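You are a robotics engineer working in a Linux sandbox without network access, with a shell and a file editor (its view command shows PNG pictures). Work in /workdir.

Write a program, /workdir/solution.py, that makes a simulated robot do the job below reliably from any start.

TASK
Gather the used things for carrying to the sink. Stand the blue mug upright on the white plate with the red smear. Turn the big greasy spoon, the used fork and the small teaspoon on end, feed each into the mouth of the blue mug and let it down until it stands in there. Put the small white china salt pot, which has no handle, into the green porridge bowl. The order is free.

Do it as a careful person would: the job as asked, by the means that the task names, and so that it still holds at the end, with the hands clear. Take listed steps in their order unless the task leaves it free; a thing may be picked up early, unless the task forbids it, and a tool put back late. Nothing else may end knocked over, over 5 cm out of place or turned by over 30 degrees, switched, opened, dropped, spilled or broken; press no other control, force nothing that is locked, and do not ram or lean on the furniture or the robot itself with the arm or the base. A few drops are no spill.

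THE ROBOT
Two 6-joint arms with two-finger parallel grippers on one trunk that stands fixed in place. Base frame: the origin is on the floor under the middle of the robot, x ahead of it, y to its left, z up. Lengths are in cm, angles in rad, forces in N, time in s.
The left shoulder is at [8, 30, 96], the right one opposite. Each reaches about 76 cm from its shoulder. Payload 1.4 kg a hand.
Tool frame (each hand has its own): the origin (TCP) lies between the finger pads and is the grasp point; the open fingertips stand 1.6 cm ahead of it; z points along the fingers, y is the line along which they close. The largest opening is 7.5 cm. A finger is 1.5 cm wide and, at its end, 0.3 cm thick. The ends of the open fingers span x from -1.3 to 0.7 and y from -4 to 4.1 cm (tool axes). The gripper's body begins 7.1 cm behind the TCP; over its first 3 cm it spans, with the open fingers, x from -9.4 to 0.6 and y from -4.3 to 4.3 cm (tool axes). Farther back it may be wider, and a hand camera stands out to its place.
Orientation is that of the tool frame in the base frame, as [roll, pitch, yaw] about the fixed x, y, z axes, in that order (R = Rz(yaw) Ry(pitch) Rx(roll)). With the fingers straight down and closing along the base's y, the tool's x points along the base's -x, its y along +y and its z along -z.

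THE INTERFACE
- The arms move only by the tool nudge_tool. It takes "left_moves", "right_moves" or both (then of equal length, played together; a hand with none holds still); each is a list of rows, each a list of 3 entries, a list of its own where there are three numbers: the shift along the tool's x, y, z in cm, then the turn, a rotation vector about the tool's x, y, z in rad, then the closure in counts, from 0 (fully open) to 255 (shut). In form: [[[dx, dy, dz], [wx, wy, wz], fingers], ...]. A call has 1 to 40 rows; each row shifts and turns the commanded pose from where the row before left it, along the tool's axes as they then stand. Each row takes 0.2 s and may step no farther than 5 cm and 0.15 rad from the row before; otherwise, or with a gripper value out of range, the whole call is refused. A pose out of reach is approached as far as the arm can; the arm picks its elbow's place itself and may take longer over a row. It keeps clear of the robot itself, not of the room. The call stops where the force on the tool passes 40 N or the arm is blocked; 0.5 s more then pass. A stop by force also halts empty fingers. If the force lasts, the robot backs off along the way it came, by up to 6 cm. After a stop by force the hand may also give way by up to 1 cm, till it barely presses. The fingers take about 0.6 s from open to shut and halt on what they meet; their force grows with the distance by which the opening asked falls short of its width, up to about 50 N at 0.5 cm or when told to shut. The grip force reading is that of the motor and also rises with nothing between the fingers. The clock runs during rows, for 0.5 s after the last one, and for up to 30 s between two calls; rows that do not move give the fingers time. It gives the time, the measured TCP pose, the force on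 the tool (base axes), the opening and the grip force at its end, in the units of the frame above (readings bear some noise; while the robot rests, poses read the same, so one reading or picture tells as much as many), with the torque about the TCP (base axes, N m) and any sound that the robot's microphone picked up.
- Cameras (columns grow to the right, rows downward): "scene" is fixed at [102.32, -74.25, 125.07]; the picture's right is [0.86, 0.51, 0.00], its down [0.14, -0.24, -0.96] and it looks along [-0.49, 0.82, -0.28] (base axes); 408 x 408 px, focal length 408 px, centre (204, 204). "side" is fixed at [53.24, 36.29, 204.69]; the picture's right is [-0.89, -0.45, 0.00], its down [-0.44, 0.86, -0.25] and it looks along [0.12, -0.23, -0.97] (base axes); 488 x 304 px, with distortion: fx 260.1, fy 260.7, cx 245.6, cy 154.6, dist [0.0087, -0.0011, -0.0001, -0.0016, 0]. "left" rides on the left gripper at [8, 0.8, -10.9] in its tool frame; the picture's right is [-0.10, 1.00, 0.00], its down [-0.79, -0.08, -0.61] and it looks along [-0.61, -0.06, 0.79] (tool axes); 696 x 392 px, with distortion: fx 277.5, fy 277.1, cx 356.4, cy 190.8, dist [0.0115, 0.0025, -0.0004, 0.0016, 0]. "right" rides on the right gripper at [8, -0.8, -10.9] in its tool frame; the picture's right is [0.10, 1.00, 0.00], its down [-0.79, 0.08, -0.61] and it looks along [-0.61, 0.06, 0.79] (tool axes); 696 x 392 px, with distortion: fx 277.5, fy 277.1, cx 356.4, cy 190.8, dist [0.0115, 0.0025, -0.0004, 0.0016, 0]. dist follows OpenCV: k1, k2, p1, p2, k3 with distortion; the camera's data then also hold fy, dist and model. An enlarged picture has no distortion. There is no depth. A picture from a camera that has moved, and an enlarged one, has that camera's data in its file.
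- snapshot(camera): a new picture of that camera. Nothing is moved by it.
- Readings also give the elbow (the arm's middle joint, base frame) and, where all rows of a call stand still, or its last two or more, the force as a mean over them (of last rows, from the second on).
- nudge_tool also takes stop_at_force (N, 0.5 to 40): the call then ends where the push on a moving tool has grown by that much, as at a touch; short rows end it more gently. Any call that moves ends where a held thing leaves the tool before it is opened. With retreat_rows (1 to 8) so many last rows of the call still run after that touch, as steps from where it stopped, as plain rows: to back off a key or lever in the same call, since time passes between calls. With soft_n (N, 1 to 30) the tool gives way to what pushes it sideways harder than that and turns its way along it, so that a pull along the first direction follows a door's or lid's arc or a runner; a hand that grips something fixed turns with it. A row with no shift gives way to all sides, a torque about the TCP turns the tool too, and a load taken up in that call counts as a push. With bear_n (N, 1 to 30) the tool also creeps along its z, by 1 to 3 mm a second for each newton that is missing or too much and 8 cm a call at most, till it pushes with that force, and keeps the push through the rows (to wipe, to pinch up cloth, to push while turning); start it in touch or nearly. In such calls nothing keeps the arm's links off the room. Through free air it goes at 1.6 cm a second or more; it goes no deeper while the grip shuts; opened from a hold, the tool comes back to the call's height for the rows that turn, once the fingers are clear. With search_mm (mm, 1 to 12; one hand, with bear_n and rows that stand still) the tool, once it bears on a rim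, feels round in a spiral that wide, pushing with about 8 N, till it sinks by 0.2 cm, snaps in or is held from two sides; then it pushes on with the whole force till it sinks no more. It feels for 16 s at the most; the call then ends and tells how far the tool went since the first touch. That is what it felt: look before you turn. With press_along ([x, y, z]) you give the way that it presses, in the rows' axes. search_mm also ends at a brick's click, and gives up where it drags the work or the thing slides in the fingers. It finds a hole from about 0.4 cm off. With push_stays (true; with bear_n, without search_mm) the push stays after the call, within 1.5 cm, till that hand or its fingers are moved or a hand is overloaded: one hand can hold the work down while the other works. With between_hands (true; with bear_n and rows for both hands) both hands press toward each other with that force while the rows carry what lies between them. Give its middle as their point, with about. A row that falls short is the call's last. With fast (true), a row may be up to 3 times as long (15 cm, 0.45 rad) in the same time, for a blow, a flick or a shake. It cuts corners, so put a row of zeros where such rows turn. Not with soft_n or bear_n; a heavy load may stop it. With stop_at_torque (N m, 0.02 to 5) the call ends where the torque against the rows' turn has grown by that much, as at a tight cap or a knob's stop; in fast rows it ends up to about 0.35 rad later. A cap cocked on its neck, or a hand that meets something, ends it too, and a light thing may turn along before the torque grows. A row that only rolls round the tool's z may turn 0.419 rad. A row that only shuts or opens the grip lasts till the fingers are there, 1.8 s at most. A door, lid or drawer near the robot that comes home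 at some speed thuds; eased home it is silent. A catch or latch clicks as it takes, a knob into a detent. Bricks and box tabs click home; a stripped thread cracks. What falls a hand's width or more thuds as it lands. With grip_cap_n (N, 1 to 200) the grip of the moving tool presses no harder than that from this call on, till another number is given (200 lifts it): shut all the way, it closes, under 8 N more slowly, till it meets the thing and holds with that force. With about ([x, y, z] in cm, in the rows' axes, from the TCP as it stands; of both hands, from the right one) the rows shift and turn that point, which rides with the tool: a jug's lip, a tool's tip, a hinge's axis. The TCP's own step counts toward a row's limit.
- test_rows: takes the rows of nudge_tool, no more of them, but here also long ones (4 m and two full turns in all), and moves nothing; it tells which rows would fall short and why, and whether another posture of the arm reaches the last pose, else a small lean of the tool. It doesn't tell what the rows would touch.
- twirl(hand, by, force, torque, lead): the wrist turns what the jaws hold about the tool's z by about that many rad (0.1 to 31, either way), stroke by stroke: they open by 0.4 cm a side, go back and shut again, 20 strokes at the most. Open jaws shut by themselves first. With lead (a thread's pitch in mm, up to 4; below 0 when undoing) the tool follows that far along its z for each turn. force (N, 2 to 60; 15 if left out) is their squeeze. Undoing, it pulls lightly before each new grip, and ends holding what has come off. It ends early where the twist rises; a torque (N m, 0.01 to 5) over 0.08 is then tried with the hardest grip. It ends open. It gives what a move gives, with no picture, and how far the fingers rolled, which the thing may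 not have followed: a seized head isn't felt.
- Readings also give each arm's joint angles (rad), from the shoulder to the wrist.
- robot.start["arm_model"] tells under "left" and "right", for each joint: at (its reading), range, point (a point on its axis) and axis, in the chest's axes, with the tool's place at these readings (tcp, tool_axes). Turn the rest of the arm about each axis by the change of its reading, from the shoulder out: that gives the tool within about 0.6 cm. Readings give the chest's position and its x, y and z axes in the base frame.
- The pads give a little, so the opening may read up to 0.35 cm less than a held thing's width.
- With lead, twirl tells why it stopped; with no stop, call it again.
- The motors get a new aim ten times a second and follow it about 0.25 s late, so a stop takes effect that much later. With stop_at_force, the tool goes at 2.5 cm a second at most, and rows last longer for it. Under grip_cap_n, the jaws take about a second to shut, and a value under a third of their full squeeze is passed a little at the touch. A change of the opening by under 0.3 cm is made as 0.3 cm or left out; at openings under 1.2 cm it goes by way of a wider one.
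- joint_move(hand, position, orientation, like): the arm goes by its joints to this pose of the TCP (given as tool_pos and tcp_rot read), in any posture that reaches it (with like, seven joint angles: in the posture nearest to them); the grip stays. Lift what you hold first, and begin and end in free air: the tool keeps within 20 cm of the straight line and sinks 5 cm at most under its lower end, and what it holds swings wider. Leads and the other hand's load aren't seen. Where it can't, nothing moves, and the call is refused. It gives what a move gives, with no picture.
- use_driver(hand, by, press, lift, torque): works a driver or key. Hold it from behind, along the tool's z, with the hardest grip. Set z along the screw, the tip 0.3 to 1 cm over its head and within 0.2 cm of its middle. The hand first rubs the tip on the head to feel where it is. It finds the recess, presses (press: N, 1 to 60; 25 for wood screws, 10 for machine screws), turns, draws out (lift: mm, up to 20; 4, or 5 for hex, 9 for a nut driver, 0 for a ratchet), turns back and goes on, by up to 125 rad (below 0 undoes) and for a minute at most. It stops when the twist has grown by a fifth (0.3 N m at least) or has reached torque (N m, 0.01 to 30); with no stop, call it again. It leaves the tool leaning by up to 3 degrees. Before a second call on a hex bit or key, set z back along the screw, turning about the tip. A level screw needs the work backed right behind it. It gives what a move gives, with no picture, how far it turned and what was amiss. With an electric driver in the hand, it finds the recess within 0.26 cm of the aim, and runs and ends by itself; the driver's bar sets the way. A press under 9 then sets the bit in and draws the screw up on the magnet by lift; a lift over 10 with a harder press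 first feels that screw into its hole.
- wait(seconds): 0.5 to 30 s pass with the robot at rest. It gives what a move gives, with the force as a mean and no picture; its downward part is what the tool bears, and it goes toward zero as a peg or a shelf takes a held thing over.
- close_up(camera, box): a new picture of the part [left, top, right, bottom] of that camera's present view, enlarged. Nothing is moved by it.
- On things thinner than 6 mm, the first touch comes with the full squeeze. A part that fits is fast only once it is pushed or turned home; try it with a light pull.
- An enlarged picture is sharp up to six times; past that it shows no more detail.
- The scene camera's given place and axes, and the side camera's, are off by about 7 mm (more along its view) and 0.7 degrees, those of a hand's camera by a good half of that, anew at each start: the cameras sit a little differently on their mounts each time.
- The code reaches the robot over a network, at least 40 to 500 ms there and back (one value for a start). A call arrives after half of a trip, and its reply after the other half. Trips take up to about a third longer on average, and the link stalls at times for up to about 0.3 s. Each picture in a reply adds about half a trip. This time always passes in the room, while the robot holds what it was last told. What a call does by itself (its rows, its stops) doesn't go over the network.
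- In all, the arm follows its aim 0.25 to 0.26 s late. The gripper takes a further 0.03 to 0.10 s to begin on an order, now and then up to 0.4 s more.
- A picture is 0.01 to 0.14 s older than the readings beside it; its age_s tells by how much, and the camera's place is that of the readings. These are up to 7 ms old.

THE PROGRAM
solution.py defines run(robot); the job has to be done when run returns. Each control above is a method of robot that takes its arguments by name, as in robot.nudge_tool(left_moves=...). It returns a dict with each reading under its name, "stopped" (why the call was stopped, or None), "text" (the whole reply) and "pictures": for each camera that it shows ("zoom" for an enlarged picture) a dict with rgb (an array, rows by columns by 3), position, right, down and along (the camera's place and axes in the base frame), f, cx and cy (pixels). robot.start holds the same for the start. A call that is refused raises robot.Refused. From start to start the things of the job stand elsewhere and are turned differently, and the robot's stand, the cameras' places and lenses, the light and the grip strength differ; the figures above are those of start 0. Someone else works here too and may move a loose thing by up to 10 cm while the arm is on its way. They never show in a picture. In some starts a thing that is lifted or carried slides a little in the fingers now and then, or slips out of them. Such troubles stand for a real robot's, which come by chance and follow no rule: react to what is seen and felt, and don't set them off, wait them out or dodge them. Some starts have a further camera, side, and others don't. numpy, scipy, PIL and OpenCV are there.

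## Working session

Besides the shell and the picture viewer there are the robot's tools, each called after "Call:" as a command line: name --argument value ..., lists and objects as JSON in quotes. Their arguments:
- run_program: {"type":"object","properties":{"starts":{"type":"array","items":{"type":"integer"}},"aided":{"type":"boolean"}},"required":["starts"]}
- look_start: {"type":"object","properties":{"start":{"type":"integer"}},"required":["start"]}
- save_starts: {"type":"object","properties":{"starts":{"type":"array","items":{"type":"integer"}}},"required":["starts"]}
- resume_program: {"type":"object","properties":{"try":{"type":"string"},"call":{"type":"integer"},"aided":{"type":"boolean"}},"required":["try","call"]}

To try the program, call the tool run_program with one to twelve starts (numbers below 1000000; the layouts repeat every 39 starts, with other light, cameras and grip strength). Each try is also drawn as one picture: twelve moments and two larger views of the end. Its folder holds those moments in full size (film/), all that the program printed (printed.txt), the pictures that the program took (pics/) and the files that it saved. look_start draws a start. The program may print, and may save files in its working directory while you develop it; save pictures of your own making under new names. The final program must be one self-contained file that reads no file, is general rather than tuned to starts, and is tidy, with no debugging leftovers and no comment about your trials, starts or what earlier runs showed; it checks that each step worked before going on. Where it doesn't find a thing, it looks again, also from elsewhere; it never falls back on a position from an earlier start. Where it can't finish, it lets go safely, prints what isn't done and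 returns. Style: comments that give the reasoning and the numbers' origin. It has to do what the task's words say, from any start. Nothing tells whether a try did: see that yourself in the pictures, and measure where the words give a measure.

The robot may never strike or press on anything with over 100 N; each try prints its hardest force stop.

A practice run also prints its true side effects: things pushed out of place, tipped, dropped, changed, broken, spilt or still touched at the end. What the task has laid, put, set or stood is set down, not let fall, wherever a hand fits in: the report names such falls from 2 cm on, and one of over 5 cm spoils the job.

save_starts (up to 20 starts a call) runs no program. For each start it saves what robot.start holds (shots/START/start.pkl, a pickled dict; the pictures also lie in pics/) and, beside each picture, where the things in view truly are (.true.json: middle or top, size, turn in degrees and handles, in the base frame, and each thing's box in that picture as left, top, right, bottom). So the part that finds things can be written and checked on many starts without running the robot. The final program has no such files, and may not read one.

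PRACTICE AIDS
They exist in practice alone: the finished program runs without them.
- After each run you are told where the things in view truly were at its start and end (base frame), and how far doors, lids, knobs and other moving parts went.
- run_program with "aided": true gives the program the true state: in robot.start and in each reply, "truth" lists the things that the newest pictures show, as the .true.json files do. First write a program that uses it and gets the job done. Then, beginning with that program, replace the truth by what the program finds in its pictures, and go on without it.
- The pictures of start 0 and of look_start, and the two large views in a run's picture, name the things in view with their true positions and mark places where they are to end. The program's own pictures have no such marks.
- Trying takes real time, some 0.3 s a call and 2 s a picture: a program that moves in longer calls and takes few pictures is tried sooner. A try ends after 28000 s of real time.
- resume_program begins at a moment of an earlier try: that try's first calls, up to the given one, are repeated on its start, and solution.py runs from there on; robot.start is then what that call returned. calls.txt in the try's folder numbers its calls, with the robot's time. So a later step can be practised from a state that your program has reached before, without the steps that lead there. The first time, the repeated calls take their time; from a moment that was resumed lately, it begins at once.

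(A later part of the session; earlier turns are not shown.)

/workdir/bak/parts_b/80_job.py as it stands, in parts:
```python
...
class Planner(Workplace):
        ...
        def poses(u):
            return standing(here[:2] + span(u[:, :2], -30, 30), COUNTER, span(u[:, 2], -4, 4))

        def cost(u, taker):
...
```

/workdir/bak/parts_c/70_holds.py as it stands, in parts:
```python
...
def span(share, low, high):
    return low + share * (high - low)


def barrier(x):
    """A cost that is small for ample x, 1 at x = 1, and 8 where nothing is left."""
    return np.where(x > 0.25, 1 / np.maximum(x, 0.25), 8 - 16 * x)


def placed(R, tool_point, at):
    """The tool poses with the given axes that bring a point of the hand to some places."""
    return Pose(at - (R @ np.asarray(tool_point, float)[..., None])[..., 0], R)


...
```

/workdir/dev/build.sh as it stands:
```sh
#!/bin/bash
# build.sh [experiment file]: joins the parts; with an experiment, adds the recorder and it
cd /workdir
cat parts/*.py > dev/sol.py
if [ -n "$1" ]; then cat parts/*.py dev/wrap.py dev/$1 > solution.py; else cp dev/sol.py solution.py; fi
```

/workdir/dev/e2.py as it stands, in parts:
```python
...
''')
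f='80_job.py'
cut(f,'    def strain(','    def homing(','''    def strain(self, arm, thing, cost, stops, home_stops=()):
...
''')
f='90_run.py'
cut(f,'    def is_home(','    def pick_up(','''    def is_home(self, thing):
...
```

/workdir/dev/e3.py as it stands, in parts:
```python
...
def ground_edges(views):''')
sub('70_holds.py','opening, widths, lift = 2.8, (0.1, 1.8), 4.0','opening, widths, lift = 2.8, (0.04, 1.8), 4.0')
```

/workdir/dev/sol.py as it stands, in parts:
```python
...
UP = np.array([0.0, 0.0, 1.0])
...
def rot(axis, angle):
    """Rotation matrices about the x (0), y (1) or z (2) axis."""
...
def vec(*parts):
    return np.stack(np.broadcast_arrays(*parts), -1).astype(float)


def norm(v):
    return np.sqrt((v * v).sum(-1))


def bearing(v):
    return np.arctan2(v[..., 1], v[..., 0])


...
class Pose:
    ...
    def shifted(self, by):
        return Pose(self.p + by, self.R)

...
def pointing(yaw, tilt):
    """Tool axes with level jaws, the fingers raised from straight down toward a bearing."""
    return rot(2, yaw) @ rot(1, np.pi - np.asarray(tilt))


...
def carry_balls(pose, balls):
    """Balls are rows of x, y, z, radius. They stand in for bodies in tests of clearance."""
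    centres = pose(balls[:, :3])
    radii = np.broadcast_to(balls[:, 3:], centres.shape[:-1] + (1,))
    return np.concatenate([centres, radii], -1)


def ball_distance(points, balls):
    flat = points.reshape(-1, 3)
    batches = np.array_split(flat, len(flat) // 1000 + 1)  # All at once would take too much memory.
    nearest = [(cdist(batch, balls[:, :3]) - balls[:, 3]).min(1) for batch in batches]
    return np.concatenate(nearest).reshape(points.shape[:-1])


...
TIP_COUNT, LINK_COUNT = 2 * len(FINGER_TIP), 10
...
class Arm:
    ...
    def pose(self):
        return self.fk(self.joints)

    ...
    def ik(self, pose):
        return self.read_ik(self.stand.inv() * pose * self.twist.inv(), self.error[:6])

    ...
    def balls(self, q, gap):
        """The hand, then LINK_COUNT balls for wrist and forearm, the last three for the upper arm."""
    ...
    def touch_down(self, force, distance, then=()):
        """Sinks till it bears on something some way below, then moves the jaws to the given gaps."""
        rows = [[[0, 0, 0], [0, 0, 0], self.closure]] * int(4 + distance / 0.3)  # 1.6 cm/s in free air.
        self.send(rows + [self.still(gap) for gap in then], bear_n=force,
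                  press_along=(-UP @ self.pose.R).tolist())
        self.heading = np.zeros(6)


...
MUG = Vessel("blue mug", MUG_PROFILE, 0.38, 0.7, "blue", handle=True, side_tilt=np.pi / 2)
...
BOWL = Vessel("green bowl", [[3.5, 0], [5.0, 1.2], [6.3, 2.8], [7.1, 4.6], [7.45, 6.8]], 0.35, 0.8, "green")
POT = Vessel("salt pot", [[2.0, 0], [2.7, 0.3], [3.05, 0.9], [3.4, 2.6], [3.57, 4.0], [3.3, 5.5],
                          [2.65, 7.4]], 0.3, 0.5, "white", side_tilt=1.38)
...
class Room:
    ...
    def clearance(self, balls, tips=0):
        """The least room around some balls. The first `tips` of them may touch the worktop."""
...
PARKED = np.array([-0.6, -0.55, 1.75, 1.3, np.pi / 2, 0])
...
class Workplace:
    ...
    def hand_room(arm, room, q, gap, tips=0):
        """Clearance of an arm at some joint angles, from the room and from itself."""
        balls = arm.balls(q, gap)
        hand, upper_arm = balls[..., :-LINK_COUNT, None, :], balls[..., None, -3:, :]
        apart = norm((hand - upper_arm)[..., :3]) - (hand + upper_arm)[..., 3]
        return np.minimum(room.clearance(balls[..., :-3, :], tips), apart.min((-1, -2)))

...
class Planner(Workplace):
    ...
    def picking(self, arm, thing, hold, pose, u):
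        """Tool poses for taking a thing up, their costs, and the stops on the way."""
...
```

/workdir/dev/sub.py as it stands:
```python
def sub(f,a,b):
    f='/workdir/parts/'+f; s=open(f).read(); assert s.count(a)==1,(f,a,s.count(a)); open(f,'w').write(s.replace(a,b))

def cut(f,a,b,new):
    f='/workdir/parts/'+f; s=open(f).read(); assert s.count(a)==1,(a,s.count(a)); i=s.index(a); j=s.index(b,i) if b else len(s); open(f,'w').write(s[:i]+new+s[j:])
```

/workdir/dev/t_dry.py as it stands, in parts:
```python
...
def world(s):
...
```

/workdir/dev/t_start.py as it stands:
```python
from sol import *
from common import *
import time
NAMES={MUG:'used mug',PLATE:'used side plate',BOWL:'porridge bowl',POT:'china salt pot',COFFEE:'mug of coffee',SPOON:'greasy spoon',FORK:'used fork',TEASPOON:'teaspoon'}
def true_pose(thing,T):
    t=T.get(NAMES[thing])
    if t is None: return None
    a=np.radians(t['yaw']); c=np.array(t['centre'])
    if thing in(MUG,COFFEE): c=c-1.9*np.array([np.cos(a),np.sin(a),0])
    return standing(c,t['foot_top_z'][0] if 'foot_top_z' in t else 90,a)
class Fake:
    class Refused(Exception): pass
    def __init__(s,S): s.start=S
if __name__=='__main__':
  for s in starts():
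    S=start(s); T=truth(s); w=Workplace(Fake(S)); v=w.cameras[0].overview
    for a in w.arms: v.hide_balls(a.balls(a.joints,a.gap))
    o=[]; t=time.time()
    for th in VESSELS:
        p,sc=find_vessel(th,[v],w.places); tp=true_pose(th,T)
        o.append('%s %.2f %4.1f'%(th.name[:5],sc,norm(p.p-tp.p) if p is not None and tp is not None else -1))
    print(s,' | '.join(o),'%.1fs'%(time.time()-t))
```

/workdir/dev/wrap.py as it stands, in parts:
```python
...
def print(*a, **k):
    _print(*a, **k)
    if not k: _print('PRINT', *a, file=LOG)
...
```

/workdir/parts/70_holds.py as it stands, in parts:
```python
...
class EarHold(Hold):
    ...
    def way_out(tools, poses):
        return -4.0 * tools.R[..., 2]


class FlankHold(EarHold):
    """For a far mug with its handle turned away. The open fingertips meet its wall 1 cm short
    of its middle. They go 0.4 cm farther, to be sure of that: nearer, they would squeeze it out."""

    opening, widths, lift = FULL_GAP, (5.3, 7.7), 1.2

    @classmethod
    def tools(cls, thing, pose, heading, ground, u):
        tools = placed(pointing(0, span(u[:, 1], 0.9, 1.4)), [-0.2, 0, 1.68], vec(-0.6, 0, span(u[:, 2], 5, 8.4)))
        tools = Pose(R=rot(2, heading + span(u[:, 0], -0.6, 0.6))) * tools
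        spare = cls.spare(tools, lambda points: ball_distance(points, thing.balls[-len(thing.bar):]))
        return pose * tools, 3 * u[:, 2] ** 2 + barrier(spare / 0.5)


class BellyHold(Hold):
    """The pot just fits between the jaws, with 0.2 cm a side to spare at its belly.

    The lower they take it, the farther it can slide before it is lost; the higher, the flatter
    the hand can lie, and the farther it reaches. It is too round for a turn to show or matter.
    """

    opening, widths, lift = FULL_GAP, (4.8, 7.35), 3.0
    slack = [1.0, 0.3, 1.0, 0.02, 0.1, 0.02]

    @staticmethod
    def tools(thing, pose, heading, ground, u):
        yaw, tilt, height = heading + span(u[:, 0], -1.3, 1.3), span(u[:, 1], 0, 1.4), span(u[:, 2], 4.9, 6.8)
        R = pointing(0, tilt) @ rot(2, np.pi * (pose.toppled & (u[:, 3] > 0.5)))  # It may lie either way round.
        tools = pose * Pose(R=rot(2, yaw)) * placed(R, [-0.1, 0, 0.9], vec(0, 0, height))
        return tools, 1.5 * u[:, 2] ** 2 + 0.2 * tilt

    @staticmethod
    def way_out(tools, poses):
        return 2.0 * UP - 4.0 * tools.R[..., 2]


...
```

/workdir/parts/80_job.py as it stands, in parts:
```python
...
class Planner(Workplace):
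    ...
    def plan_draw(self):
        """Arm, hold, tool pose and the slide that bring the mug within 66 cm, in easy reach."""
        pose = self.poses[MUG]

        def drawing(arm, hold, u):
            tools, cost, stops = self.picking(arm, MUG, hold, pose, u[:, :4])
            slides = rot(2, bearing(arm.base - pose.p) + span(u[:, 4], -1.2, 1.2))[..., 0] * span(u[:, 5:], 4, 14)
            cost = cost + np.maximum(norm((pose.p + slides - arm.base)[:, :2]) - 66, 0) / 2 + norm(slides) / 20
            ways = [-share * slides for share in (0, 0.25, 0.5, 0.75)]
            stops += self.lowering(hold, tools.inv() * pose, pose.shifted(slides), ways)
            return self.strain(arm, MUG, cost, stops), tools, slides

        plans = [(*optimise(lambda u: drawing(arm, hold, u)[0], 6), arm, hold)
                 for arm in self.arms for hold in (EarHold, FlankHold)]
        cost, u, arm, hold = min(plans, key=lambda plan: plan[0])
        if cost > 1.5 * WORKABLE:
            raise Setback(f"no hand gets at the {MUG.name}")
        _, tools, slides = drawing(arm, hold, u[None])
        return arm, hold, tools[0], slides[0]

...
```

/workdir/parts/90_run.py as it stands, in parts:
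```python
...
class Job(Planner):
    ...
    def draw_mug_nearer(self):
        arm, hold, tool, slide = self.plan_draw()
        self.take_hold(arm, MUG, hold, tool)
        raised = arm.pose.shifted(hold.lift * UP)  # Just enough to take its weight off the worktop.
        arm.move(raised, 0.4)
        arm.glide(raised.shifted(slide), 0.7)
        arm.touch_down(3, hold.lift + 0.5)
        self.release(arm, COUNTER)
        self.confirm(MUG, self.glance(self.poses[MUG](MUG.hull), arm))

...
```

```bash
cd /workdir; sed -n 1,175p parts/40_things.py; cat dev/wrap.py dev/exp7.py; cat dev/t_dry.py
```

```text
# --------------------------------------------------------------------------------------------
# The things, and finding them
# --------------------------------------------------------------------------------------------

class Vessel:
    """A round piece of china. Its origin is under its middle; a handle points along x.

    `side_tilt` is how far it leans when it lies on its side, given for those that are carried.
    """

    def __init__(self, name, profile, wall, floor, colour, handle=False, side_tilt=0.0):
        self.name, self.profile, self.colour = name, np.array(profile, float), colour
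        self.wall, self.floor, self.side_tilt = wall, floor, side_tilt
        self.radius, self.size = self.profile[:, 0].max(), self.profile.max()
        self.lip, self.height = self.profile[-1]
        self.hull = np.vstack([circle(r, z, 16) for r, z in profile])
        self.skin = np.vstack([circle(r, z, 48) for r, z in profile])
        self.bar = np.zeros((0, 3))
        if handle:
            self.bar = subdivide([[4.5, 0, 8.1], [5.9, 0, 7.7], [7.0, 0, 6.2], [7.2, 0, 4.8],
                                  [6.8, 0, 3.2], [5.7, 0, 2.0], [4.5, 0, 1.6]], 1.0)
        rings = np.vstack([circle(r - 0.8, max(z, 0.8), 12)[1:] for r, z in profile[::2]]
                          + [circle(self.lip - 0.8, self.height - 0.8, 12)[1:], self.bar])
        self.balls = np.c_[rings, np.full(len(rings), 0.8)]
        # Distances from the china, tabled by radius and height in steps of 0.1 cm.
        shell = subdivide([[0, floor], [np.interp(floor, *self.profile.T[::-1]), floor]], 0.05)
        shell = np.vstack([shell, subdivide(profile, 0.05), subdivide(self.profile - [wall, 0], 0.05)])
        table = np.ones((200, 300), bool)
        table[(shell[:, 1] * 10).round().astype(int) + 50, (shell[:, 0] * 10).round().astype(int)] = False
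        self.table = ndimage.distance_transform_edt(table) / 10

    def distance(self, points):
        rows, columns = (points[..., 2] * 10 + 50.5).astype(int), (norm(points[..., :2]) * 10 + 0.5).astype(int)
        distance = self.table[np.clip(rows, 0, 199), np.minimum(columns, 299)]
        if len(self.bar):
            distance = np.minimum(distance, ball_distance(points, self.balls[-len(self.bar):]))
        return distance

    def level_frame(self, pose):
        """Level axes at its middle. If it lies, x points to its mouth."""
        axis = pose.R[..., 2]
        return Pose(pose.p + self.height / 2 * axis, rot(2, bearing(axis)))

    def crossed_by(self, lines):
        """Whether lines of closely spaced points pass through the wall."""
        z = lines[..., 2]
        inside = norm(lines[..., :2]) < np.interp(z, *self.profile.T[::-1])
        return ((inside[:, 1:] != inside[:, :-1]) & (z[:, 1:] < self.height) & (z[:, 1:] > 0)).any(1)

    def outline(self, eye):
        """Silhouette and rim as seen from a point. All of the china is convex."""
        lip = circle(self.lip, self.height - 0.1)
        if not self.wall:  # A plate's foot is hidden in its shadow.
            return segments(lip)
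        towards, eye = rot(2, bearing(eye)), vec(norm(eye[:2]), 0, eye[2])
        rays = (self.skin - eye) @ rot(1, np.arctan2(-eye[0], self.height / 2 - eye[2]))
        corners = cv2.convexHull((100 * rays[:, :2] / rays[:, 2:]).astype(np.float32), returnPoints=False)[:, 0]
        lines = [subdivide(self.skin[np.r_[corners, corners[0]]], 0.6)]
        if eye[2] > self.height + 0.1 * eye[0]:  # Seen from above, the near lip stands out too.
            inner = circle(self.lip - self.wall, self.height - 0.05)
            lines += [inner[:9], inner[28:]] + [lip[:8], lip[29:]] * (self.colour != "white")
        return segments(*lines) @ towards.T

    def colour_marks(self):
        """Rings of points, the way they face (outward, upward), a colour, and if it is wanted."""
        around = (circle(self.radius + 1.5, 0, 8), (0.6, 0.8), self.colour, False)
        if not self.wall:
            return [(circle(0.85 * self.lip, self.height - 0.3, 8), (0, 1), "white", True),
                    (circle(1.8, self.floor, 4), (0, 1), "red", True), around]
        marks = [(circle(self.lip - self.wall - 0.1, self.height - 0.7, 8), (-0.95, 0.3), "white", True)]
        for z in (0.4 * self.height, 0.75 * self.height):
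            low, r, high = np.interp([z - 0.5, z, z + 0.5], *self.profile.T[::-1])
            marks.append((circle(r, z, 8), (1, low - high), self.colour, True))
        return marks + [around]


class Cutlery:
    """A spoon or fork lying on its back. Its origin is under its middle, its head along x."""

    THICKNESS = 0.24

    def __init__(self, name, profile, scale=1.0, tines=0.0):
        # The profile gives, from the handle's end on: distance, half the width, height.
        profile = np.array(profile) * scale
        self.name, self.length = name, profile[-1, 0]
        self.size = self.length / 2
        self.profile = profile - [self.size, 0, 0]
        edge = subdivide(self.profile, 0.6 * scale)
        self.edges = segments(edge, edge[::-1] * [1, -1, 1], np.array([edge[0] * [1, -1, 1], edge[0]]))
        if tines:
            tine = edge[edge[:, 0] > self.size - tines]
            self.edges = np.vstack([self.edges] + [segments(tine * [1, y, 1]) for y in (0.33, -0.33)])
        self.hull = np.vstack([edge, edge * [1, -1, 1]])
        edge = subdivide(self.profile, 0.9)
        centres = np.vstack([edge, edge * [1, -1, 1], edge[edge[:, 1] > 0.8] * [1, 0, 1]])
        self.balls = np.c_[centres, np.full(len(centres), 0.15)]

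    def distance(self, points):
        return ball_distance(points, self.balls)

    def point(self, x):
        return vec(x, 0, np.interp(x, self.profile[:, 0], self.profile[:, 2]))

    def lying(self, place, yaw, flipped, ground):
        """Its pose on uneven ground, to within 0.5 cm. It bears on its handle's end and its head."""
        pose = standing(place, 0, yaw)
        low, high = ground(pose(self.point(np.array([-0.75, 0.6]) * self.size))) + flipped * np.array([0.6, 1.8])
        slope = (high - low) / (1.35 * self.size)
        return pose * Pose((low + 0.75 * self.size * slope) * UP, rot(1, -np.arctan(slope)) @ rot(0, np.pi * flipped))

    def stood(self, u, way):
        """Poses in the mug, for points of the unit cube.

        The head slides to the wall and the handle rests on the rim, up to 1.3 rad off the way
        it leant when it was let go.
        """
        foot = vec(span(u[:, 0], -3.0, -0.8), span(u[:, 1], -1.5, 1.5), MUG.floor)
        down = foot - vec(span(u[:, 2], 2.6, 3.5), 0, MUG.height)
        R = rot(2, bearing(down)) @ rot(1, np.arctan2(-down[:, 2], norm(down[:, :2])))
        pose = placed(R @ rot(0, span(u[:, 3], -4, 4)), [self.size, 0, 0.8], foot)
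        return Pose(R=rot(2, way + span(u[:, 4], -1.3, 1.3))) * pose

    def outline(self, eye):
        """The near edge shows its lower side, the far edge its upper one."""
        near = np.tanh(self.edges[..., 1:2] * eye[1])
        return self.edges - near * np.sign(eye[2]) * self.THICKNESS / 2 * UP


class Fingers:
    """The edges of each open finger that its own camera sees: the pad's two, and the back's."""

    size = 4.0
    EDGES = ([[0.47, 3.78, 1.57], [-0.2, 3.78, 1.68], [-0.9, 3.77, 1.23], [-2.37, 3.74, -0.97], [-3.6, 3.75, -2.85]],
             [[0.51, 3.75, 1.35], [0.93, 3.75, -3.22], [1.18, 3.75, -5.89]],
             [[0.6, 4.01, 1.43], [0.6, 4.52, -1.3], [0.8, 5.33, -3.72], [1.0, 5.85, -5.56]])

    def outline(self, eye):
        return segments(*[subdivide(line, 0.2) * [1, side, 1] for line in self.EDGES for side in (1, -1)])


# Profiles give radius and height; `floor` is the height of the bottom inside.
MUG_PROFILE = [[3.3, 0], [3.75, 0.3], [3.88, 1.0], [3.88, 5.0], [3.88, 9.2], [3.85, 9.5]]
MUG = Vessel("blue mug", MUG_PROFILE, 0.38, 0.7, "blue", handle=True, side_tilt=np.pi / 2)
COFFEE = Vessel("yellow mug", MUG_PROFILE, 0.38, 0.7, "yellow", handle=True)
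PLATE = Vessel("plate", [[6.0, 0], [9.92, 2.0]], 0, 0.7, "white")
BOWL = Vessel("green bowl", [[3.5, 0], [5.0, 1.2], [6.3, 2.8], [7.1, 4.6], [7.45, 6.8]], 0.35, 0.8, "green")
POT = Vessel("salt pot", [[2.0, 0], [2.7, 0.3], [3.05, 0.9], [3.4, 2.6], [3.57, 4.0], [3.3, 5.5],
                          [2.65, 7.4]], 0.3, 0.5, "white", side_tilt=1.38)
SPOON_PROFILE = [[0, 0.25, 0.3], [0.3, 0.52, 0.27], [0.8, 0.62, 0.24], [2.2, 0.61, 0.2], [4.5, 0.56, 0.5],
                 [8.0, 0.42, 1.1], [11.5, 0.28, 1.65], [12.4, 0.33, 1.6], [12.9, 0.85, 1.45],
                 [13.6, 1.45, 1.35], [14.5, 1.83, 1.3], [15.6, 1.97, 1.3], [16.8, 1.8, 1.3],
                 [17.9, 1.3, 1.3], [18.6, 0.7, 1.3], [18.9, 0, 1.3]]
SPOON = Cutlery("big spoon", SPOON_PROFILE)
TEASPOON = Cutlery("teaspoon", SPOON_PROFILE, scale=14.0 / 18.9)
FORK = Cutlery("fork", [[0, 0.2, 0.3], [0.3, 0.48, 0.27], [0.8, 0.56, 0.24], [2.3, 0.55, 0.2],
                        [4.5, 0.5, 0.4], [8.0, 0.38, 0.9], [11.3, 0.25, 1.35], [12.0, 0.45, 1.25],
                        [13.0, 1.0, 0.95], [14.2, 1.25, 0.45], [15.3, 1.22, 0.2], [16.5, 1.18, 0.45],
                        [18.0, 1.1, 1.2], [19.5, 1.05, 2.1]], tines=5.0)
VESSELS, CUTLERY = (PLATE, MUG, BOWL, POT, COFFEE), (TEASPOON, FORK, SPOON)


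def colour_score(thing, poses, views):
    """The share of a vessel's marks that have the right colour, were it at each of the poses."""
    marks = thing.colour_marks()
    right, weight = np.zeros((2, len(marks), len(poses.p)))
    for view in views:
        tints = {name: tint(view.rgb, name).astype(np.float32) for name in {m[2] for m in marks}}
        near, free = np.flatnonzero(view.may_show(poses.p, thing.size)), view.free
        for k, (ring, (out, up), name, wanted) in enumerate(marks):
            normals = Pose(R=poses.R[near])(out * ring[1:] * [1, 1, 0] / ring[0, 0] + up * UP)
            points = poses[near](ring[1:])
            sight, uv = view.pose.p - points, view.project(points)
            facing = np.maximum((sight * normals).sum(-1) / norm(sight) - 0.1, 0) * sample(free, uv)


# ======== development wrapper ========
import pickle, time, traceback, os
LOG = open('log.txt', 'w', buffering=1)
np.set_printoptions(suppress=True, linewidth=200)
def log(*a):
    print(*[np.round(x, 2) if isinstance(x, (float, np.ndarray, np.floating)) else x for x in a], file=LOG)
class Recorder:
    def __init__(self, robot, drop=(), start=None, offset=0):
        self.robot, self.Refused, self.tape, self.truth, self.offset = robot, robot.Refused, [], {}, offset
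        start = start or robot.start
        self.start = dict(start, offset=offset); self.start['pictures'] = {k: v for k, v in start['pictures'].items() if k not in drop}
        self.note(robot.start)
    def note(self, r):
        for t in r.get('truth') or []: self.truth[t['name']] = t
    def __getattr__(self, name):
        def call(**k):
            if len(self.tape) > 750: raise RuntimeError('call budget')
            try: r = getattr(self.robot, name)(**k)
            except self.Refused as e:
                log('   REFUSED', name, e); self.tape.append((name, k, {})); raise
            self.tape.append((name, k, dict(r, pictures={c: dict(p, rgb=cv2.imencode('.png', p['rgb'])[1]) for c, p in r.get('pictures', {}).items()}))); self.note(r)
            odd = [l[:150] for l in r['text'].split('\n') if ':' not in l[:24] and 'joints allow' not in l and name == 'nudge_tool']
            if odd or r['stopped']: log('   !!', self.n(), r['stopped'], odd)
            return r
        return call
    def n(self): return len(self.tape) + self.offset
    def save(self):
        pickle.dump((self.start, self.tape), open('tape.pkl', 'wb'))
ALL = {t.name: t for t in VESSELS + CUTLERY}
NAMES = {MUG:'used mug',PLATE:'used side plate',BOWL:'porridge bowl',POT:'china salt pot',COFFEE:'mug of coffee',SPOON:'greasy spoon',FORK:'used fork',TEASPOON:'teaspoon'}
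def ps(p): return '[%.2f %.2f %.2f y%.0f t%.1f]' % (*p.p, np.degrees(p.yaw), np.degrees(p.tilt))
def fmt(x):
    if isinstance(x, Pose): return ps(x) if x.p.ndim == 1 else 'poses'
    if hasattr(x, 'name'): return x.name
    if isinstance(x, type): return x.__name__
    if isinstance(x, (tuple, list)): return '(' + ' '.join(fmt(y) for y in x[:6]) + ')'
    if isinstance(x, dict): return '{' + ' '.join(fmt(k) + ':' + fmt(v) for k, v in x.items()) + '}'
    if isinstance(x, (float, np.floating)): return '%.2f' % x
    if isinstance(x, np.ndarray): return str(np.round(x, 2)) if x.size < 10 else 'arr'
    if isinstance(x, View): return x.source.name[:2]
    if isinstance(x, (int, str, bool, np.bool_)) or x is None: return str(x)
    return type(x).__name__
DEPTH = [0]; REC = [None]
def traced(cls, *names, after=None):
    for name in names:
        def make(f, name):
            def g(self, *a, **k):
                d = '  ' * DEPTH[0]; DEPTH[0] += 1; n0 = REC[0].n()
                try: r = f(self, *a, **k)
                except Setback as e:
                    log(d + '%d %s%s SETBACK %s' % (n0, name, fmt(a), e)); raise
                finally: DEPTH[0] -= 1
                log(d + '%d-%d %s%s%s %s' % (n0, REC[0].n(), name, fmt(a), '' if r is None else ' -> ' + fmt(r), after(self, *a) if after else ''))
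                return r
            return g
        if hasattr(cls, name): setattr(cls, name, make(getattr(cls, name), name))
def checkpoint(w, tag=''):
    skip = ('link', 'arms', 'cameras', 'places')
    def enc(x):
        if isinstance(x, Pose): return ('P', np.array(x.p), np.array(x.R))
        if isinstance(x, (Vessel, Cutlery)): return ('T', x.name)
        if isinstance(x, type): return ('C', x.__name__)
        if isinstance(x, dict): return ('D', [(enc(k), enc(v)) for k, v in x.items()])
        if isinstance(x, (list, set)): return ('L' if isinstance(x, list) else 'S', [enc(v) for v in x])
        return ('V', x)
    st = dict(w=enc({k: v for k, v in vars(w).items() if k not in skip}), start=REC[0].start, n=REC[0].n(), readings={k: v for k, v in w.link.readings.items() if k != 'pictures'},
              src={s.name: enc({k: v for k, v in vars(s).items() if k not in ('link', 'overview')}) for s in w.arms + w.cameras})
    pickle.dump(st, open('ck_%d.pkl' % REC[0].n(), 'wb')); log('CHECKPOINT', REC[0].n(), tag)
def restore(robot, path):
    st = pickle.load(open(path, 'rb'))
    def dec(x):
        return {'P': lambda: Pose(x[1], x[2]), 'T': lambda: ALL[x[1]], 'C': lambda: globals()[x[1]], 'D': lambda: {dec(k): dec(v) for k, v in x[1]}, 'L': lambda: [dec(v) for v in x[1]], 'S': lambda: {dec(v) for v in x[1]}, 'V': lambda: x[1]}[x[0]]()
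    REC[0] = rec = Recorder(robot, start=st['start'], offset=st['n']); w = Job(rec); vars(w).update(dec(st['w']))
    for s in w.arms + w.cameras: vars(s).update(dec(st['src'][s.name]))
    w.link.readings = st['readings']
    return w
MID = {MUG: (1.9, 0, 4.72), COFFEE: (1.9, 0, 4.72), PLATE: (0, 0, 1), BOWL: (0, 0, 3.4), POT: (0, 0, 3.7), FORK: (0, 0, 1.1), SPOON: (0, 0, .9), TEASPOON: (0, 0, .7)}
def truth_of(thing, pose=None):
    t = REC[0].truth.get(NAMES[thing])
    if t and pose: return 'ERR %s y%s t%s' % ((pose(np.array([MID[thing]]))[0] - t['centre']).round(1), t['yaw'], t.get('tilt'))
    return '' if not t else 'TRUE %s y%s t%s' % (t['centre'], t['yaw'], t.get('tilt'))
traced(Arm, 'touch_down', after=lambda s, *a: 'at %s gap %.2f' % (ps(s.pose), s.gap))
traced(Arm, 'settle', after=lambda s, goal, *a: 'off %s %.1f' % ((s.pose.p - goal.p).round(2), np.degrees(norm((s.pose.inv() * goal).turn()))))
def _fim(self, thing, way, views, before=(), f=Job.find_in_mug):
    QUIET[0] = 1; f(self, thing, way, views, before); QUIET[0] = 0
    if thing in self.in_mug:
        p = self.poses[MUG] * self.in_mug[thing]; log('  ' * DEPTH[0] + 'in mug %.2f before %.2f' % (_presence0(thing, p, views), _presence0(thing, p, before)), truth_of(thing, p))
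    else: log('NOT IN MUG', thing.name, truth_of(thing))
Job.find_in_mug = _fim; _presence0 = presence
traced(Job, 'plan_grasp', 'plan_draw', 'take_hold', 'draw_mug_nearer', 'finish', 'plan_slide', 'plan_rest', 'pick_up', 'put_in', 'lay_aside', 'seek', 'watch', 'withdraw', 'recover')
traced(Job, 'plan_homing')
traced(Job, 'survey', after=lambda s: fmt(s.poses) + ' missing ' + fmt(list(s.missing)))
traced(Job, 'lower', after=lambda s, arm, *a: 'gap %.2f' % arm.gap)
LAST = [0]
def _presence(shape, pose, views, f=presence):
    LAST[0] = r = f(shape, pose, views)
    if not QUIET[0]: log('  ' * DEPTH[0] + 'presence', shape.name, ps(pose), r, ' '.join('%s:%.2f' % (v.source.name[:2], f(shape, pose, [v])) for v in views) if len(views) < 5 else '', truth_of(shape, pose))
    return r
presence = _presence; QUIET = [0]
traced(Job, 'measure_load', after=lambda s, arm, v: 'grasp p%s r%s gap %.2f' % (arm.grasp.p.round(2), np.degrees(arm.grasp.turn()).round(), arm.gap))
def _bring(self, thing, misses, f=Job.bring):
    checkpoint(self, thing.name); f(self, thing, misses)
    log('BROUGHT', thing.name, self.is_home(thing), 't', self.link.readings['t'], truth_of(thing), )
Job.bring = _bring
_print = print
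def print(*a, **k):
    _print(*a, **k)
    if not k: _print('PRINT', *a, file=LOG)
_run = run
def run(robot):
    t0 = time.time()
    try:
        if RESUME: restore(robot, RESUME).work()
        else:
            REC[0] = Recorder(robot, drop=DROP); _run(REC[0])
    except Exception:
        log(traceback.format_exc()); _print('CRASH')
    log('END', REC[0].n(), 'calls', time.time() - t0, 's real', time.process_time(), 's cpu'); REC[0].save()
RESUME, DROP = None, ()
log(os.getcwd())
def run(robot, f=run):
    global DROP
    if int(robot.start['pictures']['scene']['rgb'].sum()) % 2: DROP = ('side',)
    log('DROP', DROP); f(robot)
"""dry run of the whole job with perfect kinematics and sight; args: mode, starts"""
from t_start import *
import sys, sol, os, traceback
mode=sys.argv[1]
def setq(a,P):
    r=a.link.readings; r[a.name+'_tool_pos']=np.array(P.p); r[a.name+'_tcp_rot']=Rotation.from_matrix(np.array(P.R)).as_euler('xyz')
class Dry(Job):
    def glance(s,*a): return []
    def confirm(s,thing,views): s.missing.discard(thing); return s.poses[thing]
    def measure_load(s,*a): pass
    def seek(s,thing): s.missing.discard(thing)
    def find_in_mug(s,thing,way,*a):
        u=RANDOM.random((1,5)); u[0,4]=np.clip(.4+.17*RANDOM.normal(),0,1); s.in_mug[thing]=thing.stood(u,way-s.poses[MUG].yaw)[0]; s.missing.discard(thing); del s.poses[thing]
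    def lower(s,arm,goal,feel,short): arm.move(goal.shifted(feel*UP)*arm.grasp.inv()); arm.move(goal*arm.grasp.inv())
    def lay_aside(s,arm): s.notes.append('aside'); Job.lay_aside(s,arm); s.notes[-1]+='%.0f'%np.degrees(s.poses[s.cur].tilt)
    def take_hold(s,arm,thing,hold,tool): s.cur=thing; s.notes.append('%s:%s%s t%.0f'%(thing.name[:4],arm.name[0],hold.__name__[0],np.degrees(np.pi-tool.tilt))); Job.take_hold(s,arm,thing,hold,tool)
def send(a,rows,**o):
    w=W[0]
    for p,r,c in rows:
        P=a.read_pose*Pose.of(np.r_[p,r]); setq(a,P); w.rows+=1
        q,m=a.read_ik(P); w.margin=min(w.margin,m)
        b=a.balls(q,a.gap)[:-3]
        if a.load: b=np.vstack([b,carry_balls(P*a.grasp,a.load.balls)])
        for name,(back,half) in w.others.items():
            l=np.abs(back(b[:,:3]))-half; d=(norm(np.maximum(l,0))+np.minimum(l.max(1),0)-b[:,3]).min(); w.near[name]=min(w.near.get(name,99),d)
            if d<0.5 and 'V' in os.environ: print('  near',name,round(d,1),w.notes[-1],a.name,'load' if a.load else '',P.p.round(1),[f.name for f in traceback.extract_stack()][-7:-2], int((norm(np.maximum(l,0))+np.minimum(l.max(1),0)-b[:,3]).argmin()),len(b))
        a.link.readings[a.name+'_finger_gap']=max(7.5*(1-c/255),sum(a.hold.widths)/2 if a.hold and c==255 else 0)
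def touch(a,force,distance,then=()):
    if then: a.move(a.pose.shifted(-1.2*UP)); a.open_to(0)
Arm.send=send; Arm.touch_down=touch; W=[0]
def world(s):
    S=start(s); T=truth(s); w=W[0]=Dry(Fake(S)); w.link.readings=dict(S); w.notes=[]; w.near={}; w.rows=0; w.margin=9
    for a in w.arms: setq(a,a.read_fk(PARKED))
    for th in VESSELS+CUTLERY:
        p=true_pose(th,T)
        if p is not None:
            w.poses[th]=standing(p.p,90,p.yaw); w.missing.discard(th); w.extent.append(w.poses[th].p+circle(20 if th is PLATE else th.size+3,0,8))
    w.others={n:(Pose(t['centre'],rot(2,np.radians(t['yaw']))).inv(),np.array(t['size'])/2) for n,t in T.items() if n not in NAMES.values() and t.get('size') and t.get('yaw') is not None and 'centre' in t and t['centre'][2]>89}
    pts=np.vstack([p(th.hull) for th,p in w.poses.items()])[:,:2]; w.worktop=ConvexHull(pts).equations; w.worktop[:,2]-=5
    w.stone=w.places[w.off_stone(w.places)<0]
    for n,(back,half) in w.others.items(): w.stone=w.stone[(np.abs(back(w.stone))-half)[:,:2].max(1)>1]
    if 'dish brush' in w.others:
        back,half=w.others['dish brush']; c=w.places+1.8*UP; c=c[(np.abs(back(c))<half*[1,.6,1]).all(1)]
        for th in VESSELS:
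            if th in w.poses: c=c[norm(c-w.poses[th].p)>th.size+1]
        w.clutter=c
    return w
for s in ([int(x) for x in sys.argv[3:]] or [x for x in starts() if x<39 and x not in (15,19)][int(sys.argv[2])::2]):
    w=world(s); t=time.time()
    if mode in('pot','mug'):
        th=POT if mode=='pot' else MUG; yaw=RANDOM.uniform(-np.pi,np.pi); p=w.poses[th].p
        near=min(w.arms,key=lambda a:norm(a.base-p)); d=(near.base-p)*[1,1,0]; p=p+d/norm(d)*max(norm(d)-62,0)*(th is MUG)
        w.poses[th]=placed(rot(2,yaw)@rot(1,th.side_tilt)@rot(2,RANDOM.choice([-1.1,1.1])),th.height/2*UP,p+th.radius*UP); w.notes.append('r%.0f mouth%4.0f'%(norm(d),np.degrees(wrap(yaw-bearing(-d)))))
        w.fruitless.update({x:9 for x in HOMES if x is not th})
    sol.print=lambda x: w.notes.append('['+x[9:]+']')
    w.work()
    print('%2d'%s,'OK ' if all(w.is_home(x) for x in HOMES if w.fruitless[x]<9) else 'BAD',' '.join(w.notes)[:330],'| m%.2f rows %d'%(w.margin,w.rows),{k:round(float(v),1) for k,v in w.near.items() if v<2.5},'%.0fs'%(time.time()-t),flush=True)
```

```bash
cd /workdir/dev; cat sub.py; cat lg; cat exp8.py | head -40; cp -r ../parts ../bak/parts_e
python3 - <<'E'
from sub import *
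cut('70_holds.py','class FlankHold(EarHold):','class BellyHold(Hold):','''class Rake(Hold):
    """For a far mug with its handle turned away, which nothing can pinch.

    The shut fingers lie flat beside it, one over the other, and sweep it aside and nearer with
    their straight edge. That edge faces 0.09 rad forward. Pushed above 6.5 cm, the mug would tip.
    """

    opening, widths, lift = 0.0, (-1.0, 0.5), 0.0

    @classmethod
    def tools(cls, thing, pose, heading, ground, u):
        side = np.sign(u[:, 0] - 0.5)
        R = pointing(0, span(u[:, 1], 1.1, 1.55)) @ rot(2, side * np.pi / 2)
        tools = placed(R, [0.6, 0, 0.3], vec(-0.09 * thing.radius, side * thing.radius, span(u[:, 2], 3.5, 5.5)))
        tools = Pose(R=rot(2, heading - side * span(u[:, 3], 0.2, 0.9))) * tools
        spare = cls.spare(tools, lambda points: ball_distance(points, thing.balls[-len(thing.bar):]))
        return pose * tools, u[:, 2] ** 2 + barrier(spare / 0.5)

    @staticmethod
    def way_out(tools, poses):
        return -2.5 * tools.R[..., 0] - 2.0 * tools.R[..., 2]

    @staticmethod
    def course(tools, inward, share):
        return bearing(tools.R @ [1, 0, 0.09])


''')
sub('70_holds.py','''        return -4.0 * tools.R[..., 2]

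''','''        return -4.0 * tools.R[..., 2]

    @staticmethod
    def course(tools, inward, share):
        """The bearing along which the mug is drawn."""
        return inward + span(share, -1.2, 1.2)

''')
sub('80_job.py','''            slides = rot(2, bearing(arm.base - pose.p) + span(u[:, 4], -1.2, 1.2))[..., 0] * span(u[:, 5:], 4, 14)
''','''            course = hold.course(tools, bearing(arm.base - pose.p), u[:, 4])
            slides = rot(2, course)[..., 0] * span(u[:, 5:], 4, 14)
''')
sub('80_job.py','(EarHold, FlankHold)','(EarHold, Rake)')
sub('90_run.py','''        arm.touch_down(3, hold.lift + 0.5)
''','''        if hold.lift:
            arm.touch_down(3, hold.lift + 0.5)
''')
E
./build.sh; cat > t_rake.py <<'E'
import sys; sys.argv=['x','all','0','9999999']
src=open('t_dry.py').read().split("for s in ([int")[0]
exec(src)
for s in (3,):
    w=world(s); print({t.name:(p.p.round(1),round(np.degrees(p.yaw))) for t,p in w.poses.items()}, [a.base for a in w.arms])
    w.poses[POT]=w.poses[BOWL].shifted(0.8*UP)
    for k in range(3):
        arm,hold,tool,slide=w.plan_draw(); p=w.poses[MUG].p
        q,m=arm.ik(tool); q2,m2=arm.ik(tool.shifted(slide))
        print(arm.name,hold.__name__,tool.p.round(1),'x',tool.R[:,0].round(2),'z',tool.R[:,2].round(2),'slide',slide.round(1),'r %.1f -> %.1f'%(norm((p-arm.base)[:2]),norm((p+slide-arm.base)[:2])),'m',m.round(3),m2.round(3),q.round(2))
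        room=w.room(arm,without=MUG,partner_at=[PARKED])
        print([w.hand_room(arm,room,arm.ik(tool.shifted(f*slide))[0],0,TIP_COUNT).round(1) for f in (0,.3,.6,1)])
E
OMP_NUM_THREADS=1 python3 t_rake.py
```

```text
def sub(f,a,b):
    f='/workdir/parts/'+f; s=open(f).read(); assert s.count(a)==1,(f,a,s.count(a)); open(f,'w').write(s.replace(a,b))

def cut(f,a,b,new):
    f='/workdir/parts/'+f; s=open(f).read(); assert s.count(a)==1,(a,s.count(a)); i=s.index(a); j=s.index(b,i) if b else len(s); open(f,'w').write(s[:i]+new+s[j:])
#!/bin/bash
# lg run from to : terse log between line numbers
sed -n "${2:-1},${3:-999}p" /workdir/runs/$1*/log.txt | grep -v -e 'watch(' -e 'CHECKPOINT' -e 'plan_slide.*\[0. 0. 0.\]' -e ' put_in(.*) $' -e ' pick_up(.*) $' ${4:+-e "$4"} | sed -E 's/settle\([^)]*\)/settle/; s/plan_homing\(([a-z]*)[^)]*\) -> \(([0-9.]*) \[[^]]*\]/plan_homing(\1) \2/; s/measure_load\([^)]*\)\)/measure_load/; s/ +/ /g' | cut -c1-200
def run(robot):
    def show(tag, r):
        t = [t for t in r['truth'] if t['name'] == 'used mug']
        _print(tag, np.round(r['right_tool_pos'], 2), 'gap', r['right_finger_gap'], 'gf', r['right_grip_force'], t and (t[0]['centre'], t[0]['yaw'], t[0]['tilt']), r.get('stopped'))
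        return r
    Z = [0, 0, 0]
    show('start', robot.start)
    for k in range(5):
        r = show('close', robot.nudge_tool(right_moves=[[Z, Z, 255]] * 2, grip_cap_n=5))
        if r['right_finger_gap'] > 7.42: break
        show('advance', robot.nudge_tool(right_moves=[[Z, Z, 0], [[-0.04, 0, 0.25], Z, 0], [[-0.04, 0, 0.25], Z, 0]]))
    show('firm', robot.nudge_tool(right_moves=[[Z, Z, 255]] * 2, grip_cap_n=20))
    for k in range(4):
        show('pull', robot.nudge_tool(right_moves=[[[0.04, 0, -0.4], Z, 255]] * 6))
{'plate': (array([57., 15., 90.]), -90), 'blue mug': (array([ 78.1, -16.8,  90. ]), -17), 'green bowl': (array([73.1, 45.5, 90. ]), 76), 'salt pot': (array([45.2, 56.4, 90. ]), 28), 'yellow mug': (array([75. , 28.1, 90. ]), -120), 'teaspoon': (array([ 46.6, -19.6,  90. ]), -129), 'fork': (array([52.8, 34.7, 90. ]), 170), 'big spoon': (array([46., -6., 90.]), 162)} [array([ 6.02, 29.99, 95.99]), array([  6.02, -30.01,  95.99])]
right Rake [ 77.6 -13.5  93.8] x [ 0.03  1.   -0.  ] z [ 0.97 -0.03 -0.25] slide [0.5 4.  0. ] r 73.3 -> 74.5 m 0.195 0.114 [ 0.22  1.11  1.02 -0.29  1.82  1.64]
[np.float64(1.2), np.float64(1.2), np.float64(1.2), np.float64(1.2)]
right Rake [ 77.5 -13.5  93.8] x [ 0.03  1.   -0.  ] z [ 0.96 -0.03 -0.26] slide [0.5 4.  0. ] r 73.3 -> 74.5 m 0.191 0.111 [ 0.22  1.11  1.01 -0.28  1.82  1.64]
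[np.float64(1.3), np.float64(1.3), np.float64(1.3), np.float64(1.3)]
right Rake [ 77.5 -13.5  93.8] x [ 0.03  1.   -0.  ] z [ 0.97 -0.03 -0.26] slide [0.5 4.  0. ] r 73.3 -> 74.5 m 0.194 0.113 [ 0.22  1.11  1.02 -0.29  1.82  1.64]
[np.float64(1.2), np.float64(1.2), np.float64(1.2), np.float64(1.2)]
```

```bash
cd /workdir/dev; python3 - <<'E'
from sub import *
sub('70_holds.py','@ rot(2, side * np.pi / 2)\n        tools = placed(R, [0.6','@ rot(2, -side * np.pi / 2)\n        tools = placed(R, [0.6')
E
./build.sh; OMP_NUM_THREADS=1 python3 t_rake.py
```

```text
{'plate': (array([57., 15., 90.]), -90), 'blue mug': (array([ 78.1, -16.8,  90. ]), -17), 'green bowl': (array([73.1, 45.5, 90. ]), 76), 'salt pot': (array([45.2, 56.4, 90. ]), 28), 'yellow mug': (array([75. , 28.1, 90. ]), -120), 'teaspoon': (array([ 46.6, -19.6,  90. ]), -129), 'fork': (array([52.8, 34.7, 90. ]), 170), 'big spoon': (array([46., -6., 90.]), 162)} [array([ 6.02, 29.99, 95.99]), array([  6.02, -30.01,  95.99])]
right Rake [ 77.5 -12.4  94.4] x [-0.02 -1.   -0.  ] z [ 0.99 -0.02 -0.16] slide [ 0.3 -4.   0. ] r 73.3 -> 72.9 m 0.053 0.116 [ 0.39  1.3   0.69 -0.25  1.97 -1.5 ]
[np.float64(1.0), np.float64(1.0), np.float64(1.0), np.float64(1.0)]
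right Rake [ 77.5 -12.4  94.4] x [-0.02 -1.   -0.  ] z [ 0.99 -0.02 -0.16] slide [ 0.3 -4.   0. ] r 73.3 -> 72.9 m 0.053 0.116 [ 0.39  1.3   0.69 -0.25  1.97 -1.5 ]
[np.float64(1.0), np.float64(1.0), np.float64(1.0), np.float64(1.0)]
right Rake [ 77.5 -12.4  94.4] x [-0.02 -1.   -0.  ] z [ 0.99 -0.02 -0.16] slide [ 0.3 -4.   0. ] r 73.3 -> 72.9 m 0.053 0.116 [ 0.39  1.3   0.69 -0.25  1.97 -1.5 ]
[np.float64(1.0), np.float64(1.0), np.float64(1.0), np.float64(1.0)]
```

```bash
cd /workdir/dev; cat > t_rake2.py <<'E'
import sys; sys.argv=['x','all','0','9999999']
exec(open('t_dry.py').read().split("for s in ([int")[0])
w=world(3); w.poses[POT]=w.poses[BOWL].shifted(0.8*UP); arm=w.arms[1]; pose=w.poses[MUG]
room=w.room(arm,without=MUG,partner_at=[PARKED])
for side in (0.1,.9):
  for tilt in (.6,.8,1.):
    for a in (0,.15,.3,.45,.6):
        u=np.array([[side,tilt,.6,a]]); tools,cost,stops=w.picking(arm,MUG,Rake,pose,u); tool=tools[0]
        d=rot(2,Rake.course(tool,0,0))[:,0]
        print(side,'tilt %.2f yaw %.2f'%(span(tilt,1.1,1.55),span(a,.2,.9)),'m',[round(float(arm.ik(t)[1][0]),3) for t,_,_ in stops[:2]],'end %.3f'%arm.ik(tool.shifted(8*d))[1],'r8 %.1f'%norm((pose.p+8*d-arm.base)[:2]),'room',[float(w.hand_room(arm,room,arm.ik(tool.shifted(f*d))[0],0,TIP_COUNT).round(1)) for f in (-2.5,0,4,8)],'load',float(room.clearance(carry_balls(pose.shifted(8*d),MUG.balls),len(MUG.balls)).round(1)),cost.round(1))
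E
OMP_NUM_THREADS=1 python3 t_rake2.py
```

```text
0.1 tilt 1.37 yaw 0.20 m [0.039, 0.078] end 0.150 r8 72.8 room [-0.5, 1.1, 1.2, 1.7] load 7.5 [0.5]
0.1 tilt 1.37 yaw 0.30 m [-0.057, -0.039] end 0.113 r8 72.0 room [-0.3, 1.1, 1.2, 1.7] load 8.3 [0.5]
0.1 tilt 1.37 yaw 0.41 m [-0.165, -0.17] end 0.064 r8 71.1 room [0.3, 1.0, 1.2, 1.6] load 9.1 [0.6]
0.1 tilt 1.37 yaw 0.52 m [-0.283, -0.312] end 0.002 r8 70.3 room [-0.1, 0.7, 1.0, 1.3] load 9.9 [0.6]
0.1 tilt 1.37 yaw 0.62 m [-0.413, -0.467] end -0.072 r8 69.5 room [-0.7, -0.2, 0.9, 1.1] load 10.6 [0.7]
0.1 tilt 1.46 yaw 0.20 m [0.065, 0.107] end 0.174 r8 72.8 room [-0.4, -0.2, -0.1, 0.9] load 7.5 [0.5]
0.1 tilt 1.46 yaw 0.30 m [-0.03, -0.01] end 0.138 r8 72.0 room [-0.6, -0.2, -0.2, 0.9] load 8.3 [0.5]
0.1 tilt 1.46 yaw 0.41 m [-0.136, -0.138] end 0.089 r8 71.1 room [-0.3, -0.3, -0.2, 0.3] load 9.1 [0.6]
0.1 tilt 1.46 yaw 0.52 m [-0.253, -0.278] end 0.029 r8 70.3 room [-0.4, -0.3, -0.2, -0.1] load 9.9 [0.6]
0.1 tilt 1.46 yaw 0.62 m [-0.379, -0.428] end -0.043 r8 69.5 room [-0.4, -0.4, -0.3, -0.1] load 10.5 [0.7]
0.1 tilt 1.55 yaw 0.20 m [0.074, 0.116] end 0.183 r8 72.8 room [-1.5, -1.6, -1.4, 0.2] load 7.5 [0.5]
0.1 tilt 1.55 yaw 0.30 m [-0.021, 0.001] end 0.146 r8 72.0 room [-1.5, -1.6, -1.6, -0.1] load 8.3 [0.5]
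0.1 tilt 1.55 yaw 0.41 m [-0.126, -0.127] end 0.098 r8 71.1 room [-1.5, -1.5, -1.5, -1.0] load 9.1 [0.6]
0.1 tilt 1.55 yaw 0.52 m [-0.242, -0.265] end 0.038 r8 70.3 room [-1.5, -1.5, -1.5, -1.5] load 9.8 [0.6]
0.1 tilt 1.55 yaw 0.62 m [-0.366, -0.414] end -0.032 r8 69.6 room [-1.5, -1.5, -1.5, -1.4] load 10.5 [0.7]
0.9 tilt 1.37 yaw 0.20 m [0.039, 0.078] end 0.150 r8 72.8 room [1.7, 1.7, 1.7, 1.2] load -0.0 [0.4]
0.9 tilt 1.37 yaw 0.30 m [-0.057, -0.039] end 0.113 r8 72.0 room [1.6, 1.7, 1.7, 1.2] load 0.5 [0.4]
0.9 tilt 1.37 yaw 0.41 m [-0.165, -0.17] end 0.064 r8 71.1 room [1.4, 1.5, 1.7, 1.7] load 1.1 [0.5]
0.9 tilt 1.37 yaw 0.52 m [-0.283, -0.312] end 0.002 r8 70.3 room [1.3, 1.4, 1.6, 1.7] load 1.8 [0.5]
0.9 tilt 1.37 yaw 0.62 m [-0.413, -0.467] end -0.072 r8 69.5 room [1.1, 1.2, 1.4, 1.6] load 2.5 [0.5]
0.9 tilt 1.46 yaw 0.20 m [0.065, 0.107] end 0.174 r8 72.8 room [0.9, 0.9, 0.9, 0.1] load -0.0 [0.4]
0.9 tilt 1.46 yaw 0.30 m [-0.03, -0.01] end 0.138 r8 72.0 room [0.9, 0.9, 0.9, 0.2] load 0.5 [0.4]
0.9 tilt 1.46 yaw 0.41 m [-0.136, -0.138] end 0.089 r8 71.1 room [0.8, 0.9, 0.9, 0.8] load 1.1 [0.5]
0.9 tilt 1.46 yaw 0.52 m [-0.253, -0.278] end 0.029 r8 70.3 room [0.8, 0.8, 0.9, 0.9] load 1.8 [0.5]
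0.9 tilt 1.46 yaw 0.62 m [-0.379, -0.428] end -0.043 r8 69.5 room [0.7, 0.7, 0.8, 0.9] load 2.5 [0.5]
0.9 tilt 1.55 yaw 0.20 m [0.074, 0.116] end 0.183 r8 72.8 room [0.2, 0.2, 0.2, -0.9] load -0.0 [0.4]
0.9 tilt 1.55 yaw 0.30 m [-0.021, 0.001] end 0.146 r8 72.0 room [0.2, 0.2, 0.2, -0.9] load 0.5 [0.4]
0.9 tilt 1.55 yaw 0.41 m [-0.126, -0.127] end 0.098 r8 71.1 room [0.2, 0.2, 0.2, -0.1] load 1.1 [0.5]
0.9 tilt 1.55 yaw 0.52 m [-0.242, -0.265] end 0.038 r8 70.3 room [0.2, 0.2, 0.2, 0.2] load 1.8 [0.5]
0.9 tilt 1.55 yaw 0.62 m [-0.366, -0.414] end -0.032 r8 69.6 room [0.3, 0.2, 0.2, 0.2] load 2.5 [0.5]
```

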